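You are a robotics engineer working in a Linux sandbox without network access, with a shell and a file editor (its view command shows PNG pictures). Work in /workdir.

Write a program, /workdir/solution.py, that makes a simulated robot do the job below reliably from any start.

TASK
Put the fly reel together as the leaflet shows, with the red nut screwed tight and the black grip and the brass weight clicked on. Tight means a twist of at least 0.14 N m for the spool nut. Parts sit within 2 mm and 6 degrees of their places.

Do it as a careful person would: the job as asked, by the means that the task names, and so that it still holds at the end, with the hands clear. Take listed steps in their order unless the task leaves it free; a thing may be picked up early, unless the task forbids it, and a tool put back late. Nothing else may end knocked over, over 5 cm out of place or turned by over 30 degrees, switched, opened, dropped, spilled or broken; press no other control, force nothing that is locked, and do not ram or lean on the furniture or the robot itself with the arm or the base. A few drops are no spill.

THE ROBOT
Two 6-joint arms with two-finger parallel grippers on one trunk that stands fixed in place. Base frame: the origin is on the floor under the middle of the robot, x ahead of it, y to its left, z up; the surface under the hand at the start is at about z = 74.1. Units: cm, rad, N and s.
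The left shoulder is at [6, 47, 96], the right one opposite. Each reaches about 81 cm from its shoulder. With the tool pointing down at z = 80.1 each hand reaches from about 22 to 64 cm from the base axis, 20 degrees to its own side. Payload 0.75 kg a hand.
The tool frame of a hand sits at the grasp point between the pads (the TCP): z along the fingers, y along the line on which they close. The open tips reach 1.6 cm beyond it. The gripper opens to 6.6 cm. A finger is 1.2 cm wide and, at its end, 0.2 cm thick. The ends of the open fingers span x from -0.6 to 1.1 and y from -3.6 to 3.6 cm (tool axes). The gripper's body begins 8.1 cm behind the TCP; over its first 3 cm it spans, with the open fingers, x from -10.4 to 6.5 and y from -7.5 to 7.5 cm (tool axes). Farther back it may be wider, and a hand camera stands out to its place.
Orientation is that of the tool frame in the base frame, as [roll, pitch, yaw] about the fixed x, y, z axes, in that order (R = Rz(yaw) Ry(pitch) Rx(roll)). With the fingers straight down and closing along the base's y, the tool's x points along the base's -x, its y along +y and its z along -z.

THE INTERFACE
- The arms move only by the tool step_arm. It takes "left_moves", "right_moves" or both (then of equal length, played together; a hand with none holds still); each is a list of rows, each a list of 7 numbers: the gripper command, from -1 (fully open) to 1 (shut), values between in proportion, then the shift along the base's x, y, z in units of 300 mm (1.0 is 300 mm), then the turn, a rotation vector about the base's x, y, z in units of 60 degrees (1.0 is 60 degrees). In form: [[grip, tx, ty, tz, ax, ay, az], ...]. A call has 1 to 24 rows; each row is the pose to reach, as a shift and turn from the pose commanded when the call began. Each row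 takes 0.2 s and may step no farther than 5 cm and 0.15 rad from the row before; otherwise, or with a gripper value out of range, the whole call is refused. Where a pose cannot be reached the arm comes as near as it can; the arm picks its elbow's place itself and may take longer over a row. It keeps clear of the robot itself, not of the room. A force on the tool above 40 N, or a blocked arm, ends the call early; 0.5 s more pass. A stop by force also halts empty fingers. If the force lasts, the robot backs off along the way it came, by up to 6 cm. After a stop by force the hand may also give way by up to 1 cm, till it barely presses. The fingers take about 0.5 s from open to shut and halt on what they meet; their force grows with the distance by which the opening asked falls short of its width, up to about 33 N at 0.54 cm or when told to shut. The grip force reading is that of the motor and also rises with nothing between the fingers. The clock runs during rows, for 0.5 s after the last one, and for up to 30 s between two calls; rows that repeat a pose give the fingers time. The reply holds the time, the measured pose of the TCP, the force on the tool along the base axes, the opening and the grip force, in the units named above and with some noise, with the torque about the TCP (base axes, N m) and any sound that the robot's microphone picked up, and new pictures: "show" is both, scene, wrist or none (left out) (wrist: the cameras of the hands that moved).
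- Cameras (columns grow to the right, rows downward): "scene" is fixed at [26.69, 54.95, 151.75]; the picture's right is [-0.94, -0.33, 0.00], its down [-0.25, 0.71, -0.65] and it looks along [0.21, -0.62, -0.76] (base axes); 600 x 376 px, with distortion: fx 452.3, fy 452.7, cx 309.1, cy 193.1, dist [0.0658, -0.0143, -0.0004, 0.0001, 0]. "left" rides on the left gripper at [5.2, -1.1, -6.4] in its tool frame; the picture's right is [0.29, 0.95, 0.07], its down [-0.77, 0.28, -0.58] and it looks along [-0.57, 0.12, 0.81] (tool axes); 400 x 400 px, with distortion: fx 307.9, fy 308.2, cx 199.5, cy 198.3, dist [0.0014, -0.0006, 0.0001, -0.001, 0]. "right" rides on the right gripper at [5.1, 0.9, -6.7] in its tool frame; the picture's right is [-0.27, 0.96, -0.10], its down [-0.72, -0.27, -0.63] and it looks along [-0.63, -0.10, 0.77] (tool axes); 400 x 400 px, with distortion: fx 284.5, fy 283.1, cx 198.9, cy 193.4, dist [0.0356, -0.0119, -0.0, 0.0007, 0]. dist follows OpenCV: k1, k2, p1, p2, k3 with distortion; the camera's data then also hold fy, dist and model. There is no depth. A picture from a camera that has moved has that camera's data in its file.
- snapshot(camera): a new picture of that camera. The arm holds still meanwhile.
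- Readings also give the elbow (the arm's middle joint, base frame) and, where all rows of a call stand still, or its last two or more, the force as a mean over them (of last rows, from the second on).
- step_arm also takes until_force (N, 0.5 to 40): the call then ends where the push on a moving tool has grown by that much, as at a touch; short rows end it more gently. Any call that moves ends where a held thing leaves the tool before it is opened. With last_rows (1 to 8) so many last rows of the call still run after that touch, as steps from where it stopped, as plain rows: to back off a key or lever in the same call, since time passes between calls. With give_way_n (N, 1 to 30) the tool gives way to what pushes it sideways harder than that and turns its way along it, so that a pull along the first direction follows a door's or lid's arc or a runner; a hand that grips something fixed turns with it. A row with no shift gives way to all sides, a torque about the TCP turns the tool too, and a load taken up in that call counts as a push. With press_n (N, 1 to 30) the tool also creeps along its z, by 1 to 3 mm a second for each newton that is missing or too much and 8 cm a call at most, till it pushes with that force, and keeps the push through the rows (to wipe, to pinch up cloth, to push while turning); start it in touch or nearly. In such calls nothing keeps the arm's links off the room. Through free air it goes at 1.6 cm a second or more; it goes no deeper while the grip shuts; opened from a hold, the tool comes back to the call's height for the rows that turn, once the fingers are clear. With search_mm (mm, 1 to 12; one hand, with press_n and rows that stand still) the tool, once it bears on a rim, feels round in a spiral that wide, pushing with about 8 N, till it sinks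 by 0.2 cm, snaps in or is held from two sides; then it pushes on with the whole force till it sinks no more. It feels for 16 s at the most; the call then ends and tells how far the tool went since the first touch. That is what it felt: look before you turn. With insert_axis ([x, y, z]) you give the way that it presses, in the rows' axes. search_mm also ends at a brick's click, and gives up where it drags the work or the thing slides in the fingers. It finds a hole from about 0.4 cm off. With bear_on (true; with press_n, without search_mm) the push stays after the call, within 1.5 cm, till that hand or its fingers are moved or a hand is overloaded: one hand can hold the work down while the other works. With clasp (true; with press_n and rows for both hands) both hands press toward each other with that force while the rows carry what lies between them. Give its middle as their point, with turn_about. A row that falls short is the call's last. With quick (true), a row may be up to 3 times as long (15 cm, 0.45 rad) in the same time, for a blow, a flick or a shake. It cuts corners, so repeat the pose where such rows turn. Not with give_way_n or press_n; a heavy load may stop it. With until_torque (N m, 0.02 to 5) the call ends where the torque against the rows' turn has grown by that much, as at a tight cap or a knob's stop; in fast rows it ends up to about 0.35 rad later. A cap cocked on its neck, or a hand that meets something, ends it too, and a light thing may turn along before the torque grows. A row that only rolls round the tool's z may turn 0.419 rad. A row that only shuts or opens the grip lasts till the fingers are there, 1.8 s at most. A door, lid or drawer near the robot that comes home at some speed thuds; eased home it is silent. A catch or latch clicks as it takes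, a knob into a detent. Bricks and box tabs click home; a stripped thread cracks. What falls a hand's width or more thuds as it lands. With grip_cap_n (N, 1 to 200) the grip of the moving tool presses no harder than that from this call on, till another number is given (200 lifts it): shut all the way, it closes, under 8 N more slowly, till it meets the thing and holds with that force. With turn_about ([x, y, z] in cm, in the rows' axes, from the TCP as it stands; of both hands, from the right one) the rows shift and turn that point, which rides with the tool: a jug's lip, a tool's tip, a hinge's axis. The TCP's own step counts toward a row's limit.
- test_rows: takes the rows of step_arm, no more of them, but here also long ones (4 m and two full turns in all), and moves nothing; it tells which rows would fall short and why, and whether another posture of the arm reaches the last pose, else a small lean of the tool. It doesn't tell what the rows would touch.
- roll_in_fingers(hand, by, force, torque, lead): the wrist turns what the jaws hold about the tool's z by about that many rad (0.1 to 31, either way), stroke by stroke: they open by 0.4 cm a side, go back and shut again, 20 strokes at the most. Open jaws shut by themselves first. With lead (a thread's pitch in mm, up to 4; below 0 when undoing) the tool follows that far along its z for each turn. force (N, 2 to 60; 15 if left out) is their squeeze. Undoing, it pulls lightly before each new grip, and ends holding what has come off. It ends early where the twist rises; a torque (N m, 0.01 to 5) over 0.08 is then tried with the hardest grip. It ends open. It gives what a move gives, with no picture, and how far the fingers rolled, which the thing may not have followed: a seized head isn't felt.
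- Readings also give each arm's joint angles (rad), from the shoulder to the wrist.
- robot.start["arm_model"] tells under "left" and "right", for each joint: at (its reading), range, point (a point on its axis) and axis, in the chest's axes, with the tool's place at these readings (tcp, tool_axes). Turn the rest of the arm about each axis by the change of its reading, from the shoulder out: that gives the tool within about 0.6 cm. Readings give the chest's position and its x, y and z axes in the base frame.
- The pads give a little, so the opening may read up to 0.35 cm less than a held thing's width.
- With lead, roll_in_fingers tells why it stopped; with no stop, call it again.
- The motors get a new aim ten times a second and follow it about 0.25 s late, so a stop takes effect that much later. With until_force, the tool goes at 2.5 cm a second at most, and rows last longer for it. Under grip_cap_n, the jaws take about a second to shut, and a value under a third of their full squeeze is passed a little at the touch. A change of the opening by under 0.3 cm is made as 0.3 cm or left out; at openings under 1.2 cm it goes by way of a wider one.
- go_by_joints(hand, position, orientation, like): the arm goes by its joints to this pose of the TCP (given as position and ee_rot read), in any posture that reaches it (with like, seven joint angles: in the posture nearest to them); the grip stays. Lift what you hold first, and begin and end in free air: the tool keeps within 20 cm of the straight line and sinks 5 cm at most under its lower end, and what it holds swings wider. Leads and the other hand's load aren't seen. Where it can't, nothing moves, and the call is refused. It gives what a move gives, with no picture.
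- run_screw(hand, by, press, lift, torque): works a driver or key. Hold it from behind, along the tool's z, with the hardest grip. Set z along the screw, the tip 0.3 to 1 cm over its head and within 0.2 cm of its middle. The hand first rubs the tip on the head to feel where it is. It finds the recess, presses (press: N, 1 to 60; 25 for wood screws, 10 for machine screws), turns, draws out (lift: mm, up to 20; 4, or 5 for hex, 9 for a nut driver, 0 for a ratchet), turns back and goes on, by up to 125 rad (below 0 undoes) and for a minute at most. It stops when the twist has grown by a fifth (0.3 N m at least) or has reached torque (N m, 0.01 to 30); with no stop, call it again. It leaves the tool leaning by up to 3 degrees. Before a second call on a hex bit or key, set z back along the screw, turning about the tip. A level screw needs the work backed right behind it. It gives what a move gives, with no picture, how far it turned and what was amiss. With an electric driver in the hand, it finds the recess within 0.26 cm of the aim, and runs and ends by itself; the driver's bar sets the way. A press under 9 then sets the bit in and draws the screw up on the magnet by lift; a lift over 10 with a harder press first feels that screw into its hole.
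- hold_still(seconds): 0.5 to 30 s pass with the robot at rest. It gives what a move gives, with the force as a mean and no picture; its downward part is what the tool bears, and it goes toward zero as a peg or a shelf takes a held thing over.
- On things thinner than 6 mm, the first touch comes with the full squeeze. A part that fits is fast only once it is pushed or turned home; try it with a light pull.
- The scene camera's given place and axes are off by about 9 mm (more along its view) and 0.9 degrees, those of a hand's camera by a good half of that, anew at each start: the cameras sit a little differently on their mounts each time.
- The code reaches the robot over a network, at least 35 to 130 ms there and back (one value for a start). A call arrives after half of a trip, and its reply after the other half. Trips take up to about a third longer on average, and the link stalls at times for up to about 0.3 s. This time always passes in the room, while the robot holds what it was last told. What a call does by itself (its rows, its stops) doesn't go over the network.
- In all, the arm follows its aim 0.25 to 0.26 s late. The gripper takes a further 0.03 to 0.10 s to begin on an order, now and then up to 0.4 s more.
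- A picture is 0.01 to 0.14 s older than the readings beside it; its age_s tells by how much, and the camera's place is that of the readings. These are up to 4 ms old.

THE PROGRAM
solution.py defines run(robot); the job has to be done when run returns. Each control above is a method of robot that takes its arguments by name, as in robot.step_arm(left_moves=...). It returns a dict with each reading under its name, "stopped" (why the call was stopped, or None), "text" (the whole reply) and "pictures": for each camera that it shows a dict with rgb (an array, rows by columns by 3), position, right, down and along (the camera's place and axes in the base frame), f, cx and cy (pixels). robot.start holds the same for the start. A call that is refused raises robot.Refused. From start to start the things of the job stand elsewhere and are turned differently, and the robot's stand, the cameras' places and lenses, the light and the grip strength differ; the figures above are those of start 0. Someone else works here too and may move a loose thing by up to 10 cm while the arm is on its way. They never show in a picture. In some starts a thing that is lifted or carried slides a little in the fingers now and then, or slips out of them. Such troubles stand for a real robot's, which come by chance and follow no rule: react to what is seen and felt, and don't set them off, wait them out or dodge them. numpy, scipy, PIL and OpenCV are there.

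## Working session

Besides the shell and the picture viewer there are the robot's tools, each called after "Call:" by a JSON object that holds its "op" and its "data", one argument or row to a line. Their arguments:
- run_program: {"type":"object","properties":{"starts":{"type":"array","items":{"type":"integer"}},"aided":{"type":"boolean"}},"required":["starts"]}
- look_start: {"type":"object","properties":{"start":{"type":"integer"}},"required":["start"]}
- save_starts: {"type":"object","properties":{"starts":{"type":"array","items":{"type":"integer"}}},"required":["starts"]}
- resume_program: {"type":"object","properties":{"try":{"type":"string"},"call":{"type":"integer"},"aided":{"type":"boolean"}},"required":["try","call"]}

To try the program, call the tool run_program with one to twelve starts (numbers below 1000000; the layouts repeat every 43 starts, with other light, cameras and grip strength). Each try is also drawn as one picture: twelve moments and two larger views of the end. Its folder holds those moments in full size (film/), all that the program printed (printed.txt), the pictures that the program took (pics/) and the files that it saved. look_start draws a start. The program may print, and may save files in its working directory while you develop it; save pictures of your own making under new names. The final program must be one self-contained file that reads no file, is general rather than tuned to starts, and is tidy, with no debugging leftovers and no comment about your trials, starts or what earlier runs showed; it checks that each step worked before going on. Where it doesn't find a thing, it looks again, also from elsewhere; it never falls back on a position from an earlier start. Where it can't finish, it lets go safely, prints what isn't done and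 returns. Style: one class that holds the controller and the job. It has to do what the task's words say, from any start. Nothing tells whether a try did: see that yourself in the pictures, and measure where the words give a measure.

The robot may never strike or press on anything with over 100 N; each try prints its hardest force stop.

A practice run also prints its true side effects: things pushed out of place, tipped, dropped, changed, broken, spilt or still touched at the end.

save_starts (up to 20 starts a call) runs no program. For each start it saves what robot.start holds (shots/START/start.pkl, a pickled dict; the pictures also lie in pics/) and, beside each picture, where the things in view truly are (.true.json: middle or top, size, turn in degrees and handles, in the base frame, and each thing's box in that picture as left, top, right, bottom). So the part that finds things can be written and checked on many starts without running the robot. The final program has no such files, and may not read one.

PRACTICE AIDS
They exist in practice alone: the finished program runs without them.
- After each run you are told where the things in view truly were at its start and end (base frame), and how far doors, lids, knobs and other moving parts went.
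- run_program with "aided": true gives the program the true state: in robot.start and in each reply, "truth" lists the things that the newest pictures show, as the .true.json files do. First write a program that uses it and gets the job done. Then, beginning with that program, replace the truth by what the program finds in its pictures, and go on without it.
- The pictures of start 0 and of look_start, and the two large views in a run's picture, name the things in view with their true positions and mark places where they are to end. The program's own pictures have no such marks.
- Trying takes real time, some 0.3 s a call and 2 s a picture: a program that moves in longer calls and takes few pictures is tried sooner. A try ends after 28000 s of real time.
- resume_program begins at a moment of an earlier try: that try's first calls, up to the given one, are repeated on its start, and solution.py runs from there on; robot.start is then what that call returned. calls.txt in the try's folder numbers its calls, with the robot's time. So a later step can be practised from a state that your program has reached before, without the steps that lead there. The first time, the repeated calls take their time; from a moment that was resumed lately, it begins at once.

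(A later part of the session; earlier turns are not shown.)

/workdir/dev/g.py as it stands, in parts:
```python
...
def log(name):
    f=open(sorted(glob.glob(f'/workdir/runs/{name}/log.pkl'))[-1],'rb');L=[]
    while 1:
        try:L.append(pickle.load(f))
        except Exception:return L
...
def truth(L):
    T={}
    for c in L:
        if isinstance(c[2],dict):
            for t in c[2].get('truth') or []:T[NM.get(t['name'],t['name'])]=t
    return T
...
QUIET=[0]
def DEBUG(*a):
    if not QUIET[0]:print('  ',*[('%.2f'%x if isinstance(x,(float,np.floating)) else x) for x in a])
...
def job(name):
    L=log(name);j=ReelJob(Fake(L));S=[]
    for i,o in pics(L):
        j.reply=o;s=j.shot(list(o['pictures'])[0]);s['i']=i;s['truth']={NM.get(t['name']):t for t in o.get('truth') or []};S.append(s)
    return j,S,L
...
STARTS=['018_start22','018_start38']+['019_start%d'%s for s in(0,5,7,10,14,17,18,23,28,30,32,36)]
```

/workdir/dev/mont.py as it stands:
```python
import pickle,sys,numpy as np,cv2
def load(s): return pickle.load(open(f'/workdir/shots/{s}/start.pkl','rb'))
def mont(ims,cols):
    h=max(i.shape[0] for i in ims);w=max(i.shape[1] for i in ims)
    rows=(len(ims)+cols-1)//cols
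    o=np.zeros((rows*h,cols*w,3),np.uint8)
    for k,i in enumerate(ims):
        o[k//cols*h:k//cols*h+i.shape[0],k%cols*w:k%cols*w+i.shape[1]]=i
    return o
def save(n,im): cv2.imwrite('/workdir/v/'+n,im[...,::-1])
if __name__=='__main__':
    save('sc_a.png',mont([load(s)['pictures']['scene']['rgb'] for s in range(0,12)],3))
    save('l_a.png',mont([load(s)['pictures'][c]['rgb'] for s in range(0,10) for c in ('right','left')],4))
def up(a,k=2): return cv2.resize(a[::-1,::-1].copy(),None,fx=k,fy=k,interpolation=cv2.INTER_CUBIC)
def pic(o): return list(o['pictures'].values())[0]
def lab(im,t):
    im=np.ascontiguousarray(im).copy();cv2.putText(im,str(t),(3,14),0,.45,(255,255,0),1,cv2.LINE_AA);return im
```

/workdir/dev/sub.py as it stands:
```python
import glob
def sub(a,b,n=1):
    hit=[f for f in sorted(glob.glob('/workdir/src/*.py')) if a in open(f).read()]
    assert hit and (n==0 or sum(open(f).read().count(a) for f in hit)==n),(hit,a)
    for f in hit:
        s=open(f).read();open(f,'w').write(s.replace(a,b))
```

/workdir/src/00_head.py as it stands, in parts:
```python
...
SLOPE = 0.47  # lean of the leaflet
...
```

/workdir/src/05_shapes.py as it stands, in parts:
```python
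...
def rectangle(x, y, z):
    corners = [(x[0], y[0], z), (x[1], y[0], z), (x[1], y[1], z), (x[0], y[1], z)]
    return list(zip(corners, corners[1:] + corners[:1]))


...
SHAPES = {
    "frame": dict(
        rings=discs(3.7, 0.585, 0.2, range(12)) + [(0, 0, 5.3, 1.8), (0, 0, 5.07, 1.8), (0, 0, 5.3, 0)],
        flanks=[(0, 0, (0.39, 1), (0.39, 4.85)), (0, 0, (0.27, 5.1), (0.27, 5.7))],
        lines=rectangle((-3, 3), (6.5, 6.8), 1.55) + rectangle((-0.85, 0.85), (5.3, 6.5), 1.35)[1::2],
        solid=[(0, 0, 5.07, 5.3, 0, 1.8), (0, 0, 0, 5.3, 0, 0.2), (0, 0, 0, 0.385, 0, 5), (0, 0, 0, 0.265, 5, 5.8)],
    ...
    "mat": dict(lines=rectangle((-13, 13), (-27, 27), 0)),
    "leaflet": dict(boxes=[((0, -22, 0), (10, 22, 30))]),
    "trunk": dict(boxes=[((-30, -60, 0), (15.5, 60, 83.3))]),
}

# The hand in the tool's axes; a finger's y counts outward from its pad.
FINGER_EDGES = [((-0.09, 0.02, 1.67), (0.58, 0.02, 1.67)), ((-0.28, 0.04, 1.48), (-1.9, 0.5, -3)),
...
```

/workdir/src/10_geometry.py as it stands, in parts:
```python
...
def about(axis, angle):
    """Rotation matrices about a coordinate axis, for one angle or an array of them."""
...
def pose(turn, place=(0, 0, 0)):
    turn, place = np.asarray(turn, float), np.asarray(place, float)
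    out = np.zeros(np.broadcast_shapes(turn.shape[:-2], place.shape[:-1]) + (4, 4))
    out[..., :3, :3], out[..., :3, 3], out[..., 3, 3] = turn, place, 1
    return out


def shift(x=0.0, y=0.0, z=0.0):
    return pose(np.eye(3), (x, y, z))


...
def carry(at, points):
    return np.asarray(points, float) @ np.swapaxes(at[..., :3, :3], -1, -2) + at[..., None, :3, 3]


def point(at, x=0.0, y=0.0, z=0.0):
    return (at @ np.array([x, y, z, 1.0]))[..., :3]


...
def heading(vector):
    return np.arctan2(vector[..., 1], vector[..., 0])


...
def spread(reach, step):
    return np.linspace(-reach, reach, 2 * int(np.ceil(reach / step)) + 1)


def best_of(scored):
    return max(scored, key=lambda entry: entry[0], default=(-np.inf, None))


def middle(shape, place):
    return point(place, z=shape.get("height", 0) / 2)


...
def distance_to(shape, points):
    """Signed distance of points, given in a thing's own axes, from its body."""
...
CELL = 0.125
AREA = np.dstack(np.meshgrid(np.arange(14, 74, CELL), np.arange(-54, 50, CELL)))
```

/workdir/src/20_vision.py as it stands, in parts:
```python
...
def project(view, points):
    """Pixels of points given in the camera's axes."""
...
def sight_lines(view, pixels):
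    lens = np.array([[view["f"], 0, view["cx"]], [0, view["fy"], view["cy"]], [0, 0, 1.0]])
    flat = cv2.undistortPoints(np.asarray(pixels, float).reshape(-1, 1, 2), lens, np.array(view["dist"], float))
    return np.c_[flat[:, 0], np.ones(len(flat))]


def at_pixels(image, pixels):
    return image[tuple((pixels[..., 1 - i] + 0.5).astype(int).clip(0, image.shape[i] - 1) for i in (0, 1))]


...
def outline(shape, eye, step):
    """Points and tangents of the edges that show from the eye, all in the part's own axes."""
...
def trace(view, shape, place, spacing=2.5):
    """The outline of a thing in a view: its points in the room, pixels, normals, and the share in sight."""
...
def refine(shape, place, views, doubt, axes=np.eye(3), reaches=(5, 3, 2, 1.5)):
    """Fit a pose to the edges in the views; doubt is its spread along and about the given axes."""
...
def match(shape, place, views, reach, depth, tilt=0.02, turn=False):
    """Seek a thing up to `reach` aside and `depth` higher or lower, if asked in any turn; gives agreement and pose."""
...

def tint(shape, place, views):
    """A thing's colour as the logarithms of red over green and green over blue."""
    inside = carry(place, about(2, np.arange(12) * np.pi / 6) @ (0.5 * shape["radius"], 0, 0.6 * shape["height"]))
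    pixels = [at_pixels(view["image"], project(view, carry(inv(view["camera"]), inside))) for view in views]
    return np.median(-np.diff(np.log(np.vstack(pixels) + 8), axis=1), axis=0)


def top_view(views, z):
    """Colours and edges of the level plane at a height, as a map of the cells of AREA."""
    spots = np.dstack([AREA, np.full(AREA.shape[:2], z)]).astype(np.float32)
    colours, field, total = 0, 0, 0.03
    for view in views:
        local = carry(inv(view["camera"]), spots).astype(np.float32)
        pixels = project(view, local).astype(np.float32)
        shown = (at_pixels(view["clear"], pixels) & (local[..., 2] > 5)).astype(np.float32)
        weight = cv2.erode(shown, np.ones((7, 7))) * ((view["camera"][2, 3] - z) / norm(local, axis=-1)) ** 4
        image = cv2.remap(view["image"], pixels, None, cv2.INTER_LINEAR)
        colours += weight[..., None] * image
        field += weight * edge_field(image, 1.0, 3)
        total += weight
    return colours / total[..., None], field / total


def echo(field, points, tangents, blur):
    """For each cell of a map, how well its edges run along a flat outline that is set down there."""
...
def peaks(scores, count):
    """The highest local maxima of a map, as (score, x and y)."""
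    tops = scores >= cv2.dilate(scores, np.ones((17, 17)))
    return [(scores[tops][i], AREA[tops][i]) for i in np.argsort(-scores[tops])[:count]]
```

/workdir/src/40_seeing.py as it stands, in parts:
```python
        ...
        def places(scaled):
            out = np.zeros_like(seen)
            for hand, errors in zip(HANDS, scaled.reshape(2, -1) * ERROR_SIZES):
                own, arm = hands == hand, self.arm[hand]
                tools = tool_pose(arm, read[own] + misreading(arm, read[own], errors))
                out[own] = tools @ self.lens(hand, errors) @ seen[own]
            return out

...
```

```bash
cd /workdir/dev && python3 - <<'EOF'
from sub import *
sub('''# The hand in the tool's axes;''','''# Bounds on a part's colour, as log(red / green) and log(green / blue).
GREY, BRASS = ((-0.22, -0.25), (0.25, 0.3)), ((-0.1, 0.25), (0.5, 3))
TINTS = {"frame": ((-3, -0.1), (-0.15, 1)), "spool": ((-0.2, -0.2), (0.45, 0.5)), "washer": ((0, 0.1), (0.65, 1.2)),
         "gear": ((-0.1, -0.1), (0.5, 3)), "nut": ((0.55, -1), (4, 2)), "bearing": GREY, "weight": BRASS, "grip": GREY}

# The hand in the tool's axes;''')
sub('''def tint(shape, place, views):
    """A thing's colour as the logarithms of red over green and green over blue."""
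    inside = carry(place, about(2, np.arange(12) * np.pi / 6) @ (0.5 * shape["radius"], 0, 0.6 * shape["height"]))
    pixels = [at_pixels(view["image"], project(view, carry(inv(view["camera"]), inside))) for view in views]
''','''def tint(place, radius, views):
    """The colour along a circle, as log(red / green) and log(green / blue)."""
    circle = carry(place, about(2, np.arange(12) * np.pi / 6) @ (radius, 0, 0))
    pixels = [at_pixels(view["image"], project(view, carry(inv(view["camera"]), circle))) for view in views]
''')
sub('''def top_view(''','''def coloured_like(name, place, views):
    shape, (low, high) = SHAPES[name], TINTS[name]
    colour = tint(place @ shift(z=0.55 * shape["height"]), 0.5 * shape["radius"], views)
    return bool((colour > low).all() and (colour < high).all())


def attitudes(shape, foot):
    """The poses in which a part can rest on a point: upright, on its head, on its side."""
    poses = [shift(*foot)]
    if not shape.get("through", True):
        poses.append(shift(*foot) @ pose(about(0, np.pi), (0, 0, shape["height"])))
    if shape["radius"] < 1.5:
        profile = shape["flanks"][0][2:]
        (thin, _), (thick, at) = profile[0], max(profile)
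        axis = about(1, np.pi / 2 - (thick - thin) / max(at, 1))
        poses.append(shift(*foot) @ pose(axis, (-shape["height"] / 2, 0, thin)))
    return poses


def print_marks(views):
    """Points in the room for small marks that two views both show."""
    finder, found, points = cv2.SIFT_create(500), [], [np.zeros((0, 3))]
    for view in views:
        marks, looks = finder.detectAndCompute(np.ascontiguousarray(view["rgb"][..., 1]), view["clear"].astype(np.uint8))
        if len(marks) > 5:
            rays = sight_lines(view, [mark.pt for mark in marks]) @ view["camera"][:3, :3].T
            found.append((point(view["camera"]), rays / norm(rays, axis=1)[:, None], looks))
    for (eye, rays, looks), (other_eye, other_rays, other_looks) in itertools.combinations(found, 2):
        pairs = [(one.queryIdx, one.trainIdx) for one, two in cv2.BFMatcher().knnMatch(looks, other_looks, k=2)
                 if one.distance < 0.7 * two.distance]
        if pairs:
            ray, other = (side[list(index)] for side, index in zip((rays, other_rays), zip(*pairs)))
            across = np.cross(ray, other)
            sine = norm(across, axis=1) + 1e-9
            length = (np.cross(other_eye - eye, other) * across).sum(1) / sine ** 2
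            good = (sine > 0.12) & (length > 5) & (np.abs(across @ (other_eye - eye)) < 0.4 * sine)
            points.append((eye + length[:, None] * ray)[good])
    return np.vstack(points)


def top_view(''')
open('/workdir/src/40_seeing.py','a').write('''    def find_leaflet(self, views):
        """Place the leaflet on the leaning plane that holds most of the marks seen above the table."""
        marks = print_marks(views) - (0, 0, self.level)
        marks = marks[(marks[:, 2] > 2.5) & (marks[:, 2] < 28) & (np.abs(marks[:, 0] - 70) < 30)]
        planes = []
        for turn in about(2, spread(0.7, 0.02)) @ about(1, SLOPE):
            depth, side = (marks @ turn)[:, :2].T
            for far in np.arange(25, 90, 0.4):
                on = np.abs(depth - far) < 0.6
                planes.append((on.sum(), (turn, far, side[on])))
        count, (turn, far, side) = best_of(planes)
        DEBUG('leaflet', count, len(marks))
        if count >= 25:
            low, high = np.percentile(side, (2, 98))
            slack = max(42 - (high - low), 2)
            self.leaflet = dict(boxes=[((0, low - slack, 0), (10, high + slack, 30))])
            self.places["leaflet"] = pose(turn, (*turn[:2, 0] * far / np.cos(SLOPE) ** 2, self.level))

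    def find_board(self, name, field, views):
        """Place the mat or the washer rest where a map's edges best follow its rectangle."""
        shape = SHAPES[name]
        points, tangents = outline(shape, np.array([0, 0, 200.0]), CELL)
        score, spot, yaw = max((*peaks(echo(field, points @ about(2, -yaw), tangents @ about(2, -yaw), 0.3), 1)[0], yaw)
                               for yaw in np.arange(-1, 1, 0.04))
        DEBUG(name, score)
        self.places[name] = refine(shape, pose(about(2, yaw), (*spot, self.level)), views,
                                   (0.5, 0.5, 0.01, 0.001, 0.001, 0.05), reaches=(8, 5, 3))

    def examine(self, name, foot, views, reach, depth):
        """Try a part in each attitude near a point, in the best views of it; gives agreement and pose."""
        shape, fits = SHAPES[name], []
        views = sorted(views, key=lambda view: norm(point(view["camera"]) - foot) ** 2 / (view["camera"][2, 3] - foot[2]))
        views = list(itertools.islice((view for view in views if trace(view, shape, shift(*foot))[3] > 0.6), 5))
        for guess in attitudes(shape, foot):
            if views and coloured_like(name, guess, views):
                score, place = match(shape, guess, views, reach, depth, turn=True)
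                if coloured_like(name, place, views):
                    fits.append((score - 0.12 / len(views) ** 2, place))
        return best_of(fits)

    def detect(self, name, views, maps):
        """Look for a part all over the table; maps keeps the top views that were already made of these views."""
        shape, fits = SHAPES[name], []
        top = {"frame": 1.8, "spool": 2.3, "grip": 1.0}.get(name, shape["height"])
        circle = about(2, np.arange(100) * np.pi / 50)
        for z in 0.3, 1.1, 2.1:
            if -0.7 < z - top < 1.9:
                maps[z] = maps.get(z) or top_view(views, self.level + z)
                colours, field = maps[z]
                colour = -np.diff(np.log(cv2.GaussianBlur(colours, (0, 0), 0.35 * shape["radius"] / CELL) + 8), axis=2)
                odd = norm(colour - np.clip(colour, *TINTS[name]), axis=2)
                scores = echo(field, shape["radius"] * circle[..., 0], circle[..., 1], 0.15) - odd
                for s0, spot in peaks(scores - self.taken(name, np.dstack([AREA, 0 * odd + self.level + z - 0.3])), 5):
                    fits.append(self.examine(name, np.r_[spot, self.level + max(z - top, 0)], views, 0.5, 0.4) + (s0, z))
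        DEBUG(name, [np.r_[f[0], f[2:], middle(shape, f[1]), f[1][2, 2]].round(2).tolist() for f in sorted(fits, key=lambda f: -f[0])[:3] if f[1] is not None])
        self.fits = fits
        return best_of(fits)[:2]

    def taken(self, name, spots):
        """Whether points lie in the body of some other part or of the leaflet."""
        bodies = [(self.leaflet if other == "leaflet" else SHAPES[other], place)
                  for other, place in self.places.items() if other not in (name, "mat", "rest")]
        return np.any([distance_to(body, carry(inv(place), spots)) < 0.3 for body, place in bodies], axis=0)

''')
sub('''    "leaflet": dict(boxes=[((0, -22, 0), (10, 22, 30))]),\n''','''    "leaflet": dict(),\n''')
EOF
cat > d2.py <<'EOF'
from g import *
QUIET[0]=len(sys.argv)<2
for n in sys.argv[1:] or STARTS:
    j,S,L=job(n);j.__dict__.update(pickle.load(open(f'/tmp/{n}.pkl','rb')));T=truth(L);P,off=pickle.load(open(f'/tmp/{n}_P.pkl','rb'));j.level=j.places['frame'][2,3]
    t=time.time();V=[j.view(s) for s in S];j.find_leaflet(V);t1=time.time();maps={.3:top_view(V,j.level+.3)};o=n[9:]
    for k in('mat','rest'):
        j.find_board(k,maps[.3][1],V);o+=' %s %.1f %.0f'%(k,norm((point(j.places[k])-off-T[k]['centre'])[:2]),(np.degrees(heading(j.places[k][:,0]))-T[k]['yaw'])%180-90)
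    if 'leaflet' in j.places:
        Q=j.places['leaflet'];c=point(inv(Q),*T['leaflet']['centre']+off);b=j.leaflet['boxes'][0];o+=' leaf %.1f %.0f [%.0f %.0f]'%(c[0],np.degrees(heading(Q[:,0]))-T['leaflet']['yaw']-90,b[0][1]-c[1],b[1][1]-c[1])
    t2=time.time()
    for k in P:
        sc,Q=j.detect(k,[j.view(s) for s in S],maps);j.places[k]=Q;sh=SHAPES[k];ok=lambda Q:norm((middle(sh,Q)-middle(sh,P[k]))[:2])<1
        o+=' | %s %s%.2f/%.2f %d'%(k[:3],'' if ok(Q) else 'BAD ',sc,max([f[0] for f in j.fits if f[1] is not None and not ok(f[1])],default=0),round(Q[2,2]))
    print(o,'%.0f %.0f %.0f'%(t1-t,t2-t1,time.time()-t2),flush=True)
EOF
export OMP_NUM_THREADS=1; timeout 560 python3 d2.py
```

```text
22 mat 0.1 -0 rest 0.1 -0 leaf 2.1 -0 [-23 27] | spo 0.79/0.17 1 | was 0.78/0.49 1 | gea 0.75/0.41 1 | nut 0.77/0.00 -1 | bea 0.64/0.40 1 | wei 0.64/0.31 1 | gri 0.68/0.51 0 1 7 29
38 mat 0.1 -0 rest 0.1 0 leaf 2.1 -0 [-25 30] | spo 0.77/0.11 1 | was 0.68/0.45 1 | gea 0.68/0.29 1 | nut 0.80/0.00 1 | bea 0.54/0.49 1 | wei 0.61/0.47 1 | gri BAD 0.42/0.42 1 1 7 27
0 mat 0.1 0 rest 0.2 1 leaf 2.1 1 [-26 23] | spo 0.73/0.22 1 | was 0.82/0.48 1 | gea 0.68/0.46 1 | nut 0.79/0.00 1 | bea 0.55/0.43 1 | wei 0.67/0.37 1 | gri 0.61/0.58 0 1 7 27
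5 mat 0.0 -0 rest 0.0 -0 leaf 2.2 -0 [-26 23] | spo 0.79/0.15 1 | was 0.72/0.47 1 | gea 0.69/0.35 1 | nut 0.76/0.00 -1 | bea 0.57/0.27 1 | wei 0.55/0.38 1 | gri 0.45/0.31 0 1 7 28
7 mat 0.1 -0 rest 0.1 -1 leaf 2.4 -0 [-26 26] | spo 0.81/0.13 1 | was 0.74/0.42 1 | gea 0.68/0.39 1 | nut 0.79/0.00 1 | bea 0.61/0.54 1 | wei 0.62/0.46 1 | gri 0.58/0.41 0 1 6 31
10 mat 0.1 0 rest 0.0 1 leaf 2.3 1 [-27 23] | spo 0.80/0.26 1 | was 0.68/0.43 1 | gea 0.62/0.44 1 | nut 0.68/0.00 1 | bea 0.48/0.43 1 | wei 0.68/0.30 1 | gri 0.50/0.33 0 1 7 32
14 mat 0.0 0 rest 0.2 1 leaf 2.1 1 [-26 28] | spo 0.69/0.19 1 | was 0.56/0.43 1 | gea 0.79/0.37 1 | nut 0.60/0.00 1 | bea BAD 0.51/0.51 1 | wei 0.65/0.38 1 | gri 0.44/0.29 0 1 9 31
17 mat 0.0 -1 rest 0.2 0 leaf 2.1 -0 [-25 24] | spo 0.77/0.12 1 | was 0.65/0.43 1 | gea 0.61/0.41 1 | nut 0.77/0.00 1 | bea 0.67/0.60 1 | wei 0.64/0.48 1 | gri 0.71/0.44 0 1 8 32
18 mat 0.1 -1 rest 0.1 -1 leaf 2.3 0 [-25 24] | spo 0.77/0.13 1 | was 0.85/0.48 1 | gea 0.66/0.43 1 | nut 0.79/0.00 1 | bea 0.64/0.54 1 | wei 0.77/0.44 1 | gri 0.67/0.34 0 1 8 31
23 mat 0.1 -0 rest 0.2 -1 leaf 2.3 -0 [-25 29] | spo 0.62/0.13 1 | was 0.81/0.40 1 | gea 0.78/0.45 1 | nut 0.83/0.00 1 | bea 0.54/0.44 1 | wei 0.55/0.44 1 | gri BAD 0.50/0.50 0 1 8 29
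28 mat 0.1 -0 rest 0.1 -1 leaf 2.1 -1 [-28 22] | spo 0.81/0.14 1 | was 0.69/0.45 1 | gea 0.78/0.41 1 | nut 0.60/0.00 1 | bea 0.66/0.44 1 | wei 0.76/0.30 1 | gri 0.60/0.39 0 1 7 31
30 mat 0.1 -1 rest 0.1 -0 leaf 2.3 0 [-25 23] | spo 0.79/0.17 1 | was 0.79/0.48 1 | gea 0.81/0.37 1 | nut 0.75/0.00 1 | bea 0.65/0.40 1 | wei 0.70/0.38 1 | gri BAD 0.46/0.46 -1 1 8 28
32 mat 0.1 0 rest 0.2 1 leaf 2.1 0 [-25 27] | spo 0.60/0.16 1 | was 0.83/0.40 1 | gea 0.68/0.51 1 | nut 0.77/0.00 -1 | bea 0.53/0.40 1 | wei 0.64/0.53 1 | gri 0.51/0.34 0 1 7 27
36 mat 0.0 -1 rest 0.1 -0 leaf 2.4 -0 [-24 23] | spo 0.78/0.21 1 | was 0.72/0.44 1 | gea 0.70/0.57 1 | nut 0.73/0.00 1 | bea BAD 0.53/0.53 0 | wei BAD 0.43/0.43 0 | gri 0.55/0.35 0 1 7 36
```

```bash
cd /workdir && ls . src dev runs | head -150 && wc -l src/*.py && cat src/00_head.py src/05_shapes.py src/10_geometry.py
```

```text
.:
dev
old
pics
runs
shots
solution.py
src
start0
v

dev:
a2.py
a3.py
a4.py
a5.py
a6.py
a7.py
a8.py
a9.py
b1.py
b2.py
c1.py
c10.py
c2.py
c3.py
c4.py
c5.py
c6.py
c7.py
c8.py
c9.py
d1.py
d2.py
e2.py
e3.py
e4.py
e5.py
e6.py
e6h.py
e7.py
e8.py
fing.py
g.py
g0.py
k.py
log.py
m.py
mont.py
res.py
show.py
sub.py
vis0.py

runs:
002_start1
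004_start4
005_start1
005_start4
006_start4
007_start2
007_start3
007_start6
007_start7
008_start5
009_start5
010_start5
011_start5
012_start5
013_start5
014_start5
015_start5
016_start5
017_start5
018_start22
018_start38
019_start0
019_start10
019_start14
019_start17
019_start18
019_start23
019_start28
019_start30
019_start32
019_start36
019_start5
019_start7

src:
00_head.py
05_shapes.py
10_geometry.py
20_vision.py
30_motion.py
40_seeing.py
   21 src/00_head.py
   72 src/05_shapes.py
  185 src/10_geometry.py
  254 src/20_vision.py
  131 src/30_motion.py
  173 src/40_seeing.py
  836 total
"""Puts a fly reel together with two arms, guided by the cameras on their hands (cm, rad, N)."""

import itertools

import cv2
import numpy as np
from numpy.linalg import inv, norm
from scipy.optimize import least_squares
from scipy.spatial.transform import Rotation

HANDS = ("left", "right")
DROOP = np.array([0, -1.4, 6.3, 0, 0, 0]) / 1000            # steady lag of each joint
FRICTION = np.array([2.8, 7.5, 8, 3.6, 4.5, 3.4]) / 1000    # lag against the way it last moved
STIFFNESS = np.array([43, 265, 227, 10.4, 37, 10.4]) * 100  # N cm per rad
WIDE = 6.6    # full opening of the jaws
SLOPE = 0.47  # lean of the leaflet
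TIPS = 1.67   # the fingertips along the tool's z
ERROR_SIZES = np.r_[0.022, 0.014, 0.016, 0.045, 0.025, 0.04,  # joint zeros; then sag, base tilt, camera shift and turn
                    [0.007] * 6, [0.01] * 2, [0.04] * 3, [0.008] * 3]


# ---------------------------------------------------------------- the things, each from its foot

def lathed(*profile, bore, marks=(), through=True, **more):
    """A round part from its (radius, height) profile and the circles that show on its ends."""
    (foot, _), (head, height) = profile[0], profile[-1]
    rings = [(0, 0, radius, 0) for radius in (foot, bore, *marks)]
    rings += [(0, 0, radius, height) for radius in ((head, bore, *marks) if through else (head,))]
    solid = [(0, 0, 0, min(low[0], high[0]), low[1], high[1]) for low, high in zip(profile, profile[1:])]
    return dict(rings=rings, flanks=[(0, 0, *profile)], solid=solid, radius=max(profile)[0], height=height,
                through=through, **more)


def discs(circle, radius, z, hours):
    return [(circle * np.cos(hour * np.pi / 6), circle * np.sin(hour * np.pi / 6), radius, z) for hour in hours]


def rectangle(x, y, z):
    corners = [(x[0], y[0], z), (x[1], y[0], z), (x[1], y[1], z), (x[0], y[1], z)]
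    return list(zip(corners, corners[1:] + corners[:1]))


# Edges: rings (x, y, radius, z), flanks (x, y, profile) and lines. Bodies: solid tubes
# (x, y, inner radius, outer radius, foot, top) and boxes (corner, corner). The fingers take
# a part at the height `hold`, where they read `width`.
SHAPES = {
    "frame": dict(
        rings=discs(3.7, 0.585, 0.2, range(12)) + [(0, 0, 5.3, 1.8), (0, 0, 5.07, 1.8), (0, 0, 5.3, 0)],
        flanks=[(0, 0, (0.39, 1), (0.39, 4.85)), (0, 0, (0.27, 5.1), (0.27, 5.7))],
        lines=rectangle((-3, 3), (6.5, 6.8), 1.55) + rectangle((-0.85, 0.85), (5.3, 6.5), 1.35)[1::2],
        solid=[(0, 0, 5.07, 5.3, 0, 1.8), (0, 0, 0, 5.3, 0, 0.2), (0, 0, 0, 0.385, 0, 5), (0, 0, 0, 0.265, 5, 5.8)],
        boxes=[((-3, 5.3, 0), (3, 6.8, 1.55))], radius=5.3, height=5.8, hold=3.9, width=0.72),
    "spool": dict(
        rings=discs(3.1, 0.53, 2.3, (1, 2, 3, 4, 5, 7, 8, 9, 10, 11)) + [
            (0, 0, 4.7, 2.3), (0, 0, 4.7, 0), (0, 0, 1.6, 3.45), (0, 0, 0.48, 3.45),
            (3.6, 0, 0.72, 2.3), (-3.6, 0, 0.73, 2.3)],
        flanks=[(3.6, 0, (0.29, 2.3), (0.29, 4.1)), (-3.6, 0, (0.24, 2.3), (0.24, 3.05)),
                (0, 0, (1.6, 2.3), (1.6, 3.45))],
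        solid=[(0, 0, 0, 4.7, 2.05, 2.3), (0, 0, 0, 4.7, 0, 0.25), (0, 0, 0, 4.1, 0, 2.3), (0, 0, 0, 1.6, 2.3, 3.45),
               (3.6, 0, 0, 0.29, 2.3, 4.2), (-3.6, 0, 0, 0.24, 2.3, 3.1)],
        radius=4.7, height=4.2, hold=2.9, width=2.98),
    "washer": lathed((2.3, 0), (2.3, 0.4), bore=0.42, hold=0.25, width=4.26),
    "gear": lathed((1.82, 0), (1.82, 0.5), bore=0.5, hold=0.28, width=3.5),
    "nut": lathed((1.3, 0), (1.3, 1.22), (1.09, 1.39), bore=0.3, through=False, hold=0.85, width=2.55),
    "bearing": lathed((0.88, 0), (0.88, 1.2), bore=0.5, marks=(0.59, 0.71), hold=0.65, width=1.63),
    "weight": lathed((0.68, 0), (0.66, 1.2), bore=0.26, through=False, hold=0.7, width=1.25),
    "grip": lathed((0.74, 0), (0.74, 1.86), (0.9, 2.3), (0.83, 2.68), bore=0.3, through=False, hold=1.95, width=1.62),
    "rest": dict(lines=rectangle((-9.5, 9.5), (-3, 3), 0.6), radius=3, height=1.5,
                 boxes=[((-9.5, -3, 0), (9.5, 3, 0.6)), ((-9.5, -0.9, 0), (9.5, 0.9, 1.5))]),
    "mat": dict(lines=rectangle((-13, 13), (-27, 27), 0)),
    "leaflet": dict(),
    "trunk": dict(boxes=[((-30, -60, 0), (15.5, 60, 83.3))]),
}

# Bounds on a part's colour, as log(red / green) and log(green / blue).
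GREY, BRASS = ((-0.22, -0.25), (0.25, 0.3)), ((-0.1, 0.25), (0.5, 3))
TINTS = {"frame": ((-3, -0.1), (-0.15, 1)), "spool": ((-0.2, -0.2), (0.45, 0.5)), "washer": ((0, 0.1), (0.65, 1.2)),
         "gear": ((-0.1, -0.1), (0.5, 3)), "nut": ((0.55, -1), (4, 2)), "bearing": GREY, "weight": BRASS, "grip": GREY}

# The hand in the tool's axes; a finger's y counts outward from its pad.
FINGER_EDGES = [((-0.09, 0.02, 1.67), (0.58, 0.02, 1.67)), ((-0.28, 0.04, 1.48), (-1.9, 0.5, -3)),
                ((0.8, 0.25, 1.56), (1.32, 1.38, -1))]
FINGER_FACETS = [((0.08, 0.26, -0.2), (-0.95, 0.54, -3)), ((0.13, 0.26, -0.2), (0.32, 0.61, -2)),
                 ((0.68, 0.39, 1), (1.18, 0.89, -2))]
FINGER_CORNERS = [(-0.3, -0.06, 1.76), (0.86, -0.06, 1.76), (0.86, 0.3, 1.76), (1.45, 1.5, -1), (1.45, -0.06, -1),
                  (-2.5, 0.4, -4.3), (2.7, 0, -4), (2.7, 2.8, -4), (-2, 2.8, -4)]
FINGER_BALLS = [(0, 0.1, 1.5, 0.2), (0.57, 0.1, 1.5, 0.2), (-0.15, 0.27, 0.9, 0.35), (0.6, 0.27, 0.9, 0.35),
                (-0.35, 0.45, 0, 0.52), (0.65, 0.45, 0, 0.52), (-0.55, 0.7, -1.2, 0.75), (0.7, 0.7, -1.2, 0.75),
                (-0.9, 1.1, -3, 1.15), (1.1, 1.1, -3, 1.15), (-1.2, 1.3, -5.3, 1.6), (1.9, 1.3, -5.3, 1.6)]
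HAND_BALLS = [(0, -5.8, -9.3, 2.1), (0, 5.8, -9.3, 2.1), (0, -2, -11, 3.8), (0, 2, -11, 3.8), (0, 0, -16, 3.5),
              (0, 0, -21, 4.5), (-9.3, 0, -12.3, 3), (-5.5, 0, -12.5, 2.5)]


# ---------------------------------------------------------------- poses and arm kinematics

def spin(vector):
    return Rotation.from_rotvec(np.asarray(vector, float)).as_matrix()


def spin_of(matrix):
    return Rotation.from_matrix(matrix).as_rotvec()


def about(axis, angle):
    """Rotation matrices about a coordinate axis, for one angle or an array of them."""
    angle = np.asarray(angle, float)
    i, j = (axis + 1) % 3, (axis + 2) % 3
    out = np.zeros(angle.shape + (3, 3))
    out[..., axis, axis] = 1
    out[..., i, i] = out[..., j, j] = np.cos(angle)
    out[..., j, i] = np.sin(angle)
    out[..., i, j] = -np.sin(angle)
    return out


def pose(turn, place=(0, 0, 0)):
    turn, place = np.asarray(turn, float), np.asarray(place, float)
    out = np.zeros(np.broadcast_shapes(turn.shape[:-2], place.shape[:-1]) + (4, 4))
    out[..., :3, :3], out[..., :3, 3], out[..., 3, 3] = turn, place, 1
    return out


def shift(x=0.0, y=0.0, z=0.0):
    return pose(np.eye(3), (x, y, z))


def nudge(six):
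    return pose(cv2.Rodrigues(np.array(six[3:], float))[0], six[:3])


def carry(at, points):
    return np.asarray(points, float) @ np.swapaxes(at[..., :3, :3], -1, -2) + at[..., None, :3, 3]


def point(at, x=0.0, y=0.0, z=0.0):
    return (at @ np.array([x, y, z, 1.0]))[..., :3]


def wrap(angle):
    return (angle + np.pi) % (2 * np.pi) - np.pi


def heading(vector):
    return np.arctan2(vector[..., 1], vector[..., 0])


def hand_turn(yaw, lean):
    """The tool's axes with level jaws; a positive lean puts the fingers ahead and the camera low."""
    return about(2, yaw) @ about(1, np.pi - np.asarray(lean, float))


def grid(*axes):
    return np.stack(np.meshgrid(*axes, indexing="ij"), -1).reshape(-1, len(axes)).astype(float)


def spread(reach, step):
    return np.linspace(-reach, reach, 2 * int(np.ceil(reach / step)) + 1)


def best_of(scored):
    return max(scored, key=lambda entry: entry[0], default=(-np.inf, None))


def middle(shape, place):
    return point(place, z=shape.get("height", 0) / 2)


def lying(place):
    return abs(place[2, 2]) < 0.7


def turned(shape, place, yaw):
    """A thing's pose after a turn about the vertical through its middle."""
    return pose(about(2, yaw), middle(shape, place)) @ shift(*-middle(shape, place)) @ place


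def read_arm(start, hand):
    """Shoulder and link sizes from the robot's own description of the arm."""
    model = start["arm_model"][hand]
    joints = np.array(model["point"])
    upper = joints[3] - joints[1]
    ahead = np.cross(model["axis"][1], (0, 0, 1))
    return {"shoulder": joints[1] + start["chest position"], "upper": norm(upper),
            "crook": np.arctan2(upper @ ahead, upper[2]) - model["at"][1],
            "fore": norm(joints[5] - joints[3]), "hand": norm(model["tcp"] - joints[5]),
            "range": np.array(model["range"])[[0, 1, 3, 4, 5, 6]]}


def tool_pose(arm, q):
    q = np.moveaxis(np.asarray(q, float), -1, 0)
    waist = about(2, q[0])
    fore = waist @ about(1, q[1] + q[2])
    tool = fore @ about(2, q[3]) @ about(1, q[4]) @ about(2, q[5])
    upper = waist @ about(1, q[1] + arm["crook"])
    reach = arm["upper"] * upper[..., 2] + arm["fore"] * fore[..., 2] + arm["hand"] * tool[..., 2]
    return pose(tool, arm["shoulder"] + reach)


def joint_angles(arm, tool):
    """Joint angles for tool poses, with the elbow up and the wrist bent down; NaN beyond reach."""
    wrist = tool[..., :3, 3] - arm["hand"] * tool[..., :3, 2] - arm["shoulder"]
    upper, fore, span = arm["upper"], arm["fore"], norm(wrist, axis=-1)
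    with np.errstate(invalid="ignore"):
        elbow = np.arccos((span ** 2 - upper ** 2 - fore ** 2) / (2 * upper * fore))
    rise = np.arctan2(fore * np.sin(elbow), upper + fore * np.cos(elbow))
    q = [heading(wrist), np.arccos(wrist[..., 2] / span) - rise - arm["crook"], elbow + arm["crook"]]
    rest = np.swapaxes(about(2, q[0]) @ about(1, q[1] + q[2]), -1, -2) @ tool[..., :3, :3]
    q += [heading(rest[..., 2]), np.arccos(np.clip(rest[..., 2, 2], -1, 1)),
          np.arctan2(rest[..., 2, 1], -rest[..., 2, 0])]
    return np.stack(q, -1)


def leeway(arm, q):
    """How far the joints are from their ends, from a stretched elbow and from a straight wrist."""
    low = np.maximum(arm["range"][:, 0], (-9, -9, arm["crook"] + 0.3, -9, 0.2, -9))
    room = np.minimum(q - low, arm["range"][:, 1] - q) - (0.1, 0.03, 0, 0.1, 0, 0.08)
    return np.nan_to_num(room.min(-1), nan=-1.0)


def levers(arm, q):
    """The share of the hand's weight that each joint bears, on a scale of about one."""
    q = np.moveaxis(np.asarray(q, float), -1, 0)
    slope = q[1] + q[2]
    ahead = np.sin(slope) * np.cos(q[4]) + np.cos(slope) * np.cos(q[3]) * np.sin(q[4])
    elbow = arm["fore"] * np.sin(slope) + 0.5 * arm["hand"] * ahead
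    shoulder = elbow + arm["upper"] * np.sin(q[1] + arm["crook"])
    roll = -np.sin(slope) * np.sin(q[3]) * np.sin(q[4])
    bend = np.cos(slope) * np.sin(q[4]) + np.sin(slope) * np.cos(q[3]) * np.cos(q[4])
    return np.stack([0 * roll, shoulder / 50, elbow / 30, roll, bend, 0 * roll], -1)


def misreading(arm, q, errors):
    """True minus read joint angles: zero errors, a give under the arm's weight and a tilt of its base."""
    tilt = nudge((*arm["shoulder"], *errors[12:14], 0)) @ shift(*-arm["shoulder"])
    return wrap(joint_angles(arm, tilt @ tool_pose(arm, q + errors[:6] + errors[6:12] * levers(arm, q))) - q)


def trailing(arm, q, way):
    """Read minus commanded joint angles after a move that ended in the given directions."""
    load = levers(arm, q)[..., 1:2] * (0, 1, 0, 0, 0, 0)
    return DROOP + 0.0267 * load - way * (FRICTION + 0.0138 * load)


def yielding(arm, q):
    """How far each joint's aim has to lie beyond it for each newton that the tool pushes down."""
    sink = tool_pose(arm, q)[2, 3] - tool_pose(arm, q + 1e-4 * np.eye(6))[:, 2, 3]
    return sink / 1e-4 / STIFFNESS


def read_tool(reply, hand):
    return pose(Rotation.from_euler("xyz", reply[hand + "_ee_rot"]).as_matrix(), reply[hand + "_position"])


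def between(start, end, count):
    """Evenly spaced poses after the start, up to and with the end."""
    share = np.arange(1, count + 1)[:, None] / count
    turn = spin(share * spin_of(end[:3, :3] @ start[:3, :3].T)) @ start[:3, :3]
    return pose(turn, start[:3, 3] + share * (end - start)[:3, 3])


def steps_for(start, end, stride, swing=0.11):
    return int(max(norm((end - start)[:3, 3]) / stride, norm(spin_of(end[:3, :3] @ start[:3, :3].T)) / swing)) + 1


def distance_to(shape, points):
    """Signed distance of points, given in a thing's own axes, from its body."""
    gaps = [np.maximum(low - points, points - high) for low, high in np.array(shape.get("boxes", ()))]
    for x, y, inner, outer, foot, top in shape.get("solid", ()):
        polar = np.stack([norm(points[..., :2] - (x, y), axis=-1), points[..., 2]], -1)
        gaps.append(np.maximum((inner or -outer, foot) - polar, polar - (outer, top)))
    return np.min([norm(np.maximum(gap, 0), axis=-1) + np.minimum(gap.max(-1), 0) for gap in gaps], axis=0)


PARKED = {"left": pose(hand_turn(0, 0), (38, 40, 102)), "right": pose(hand_turn(0, 0), (38, -40, 102))}
CELL = 0.125
AREA = np.dstack(np.meshgrid(np.arange(14, 74, CELL), np.arange(-54, 50, CELL)))
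```

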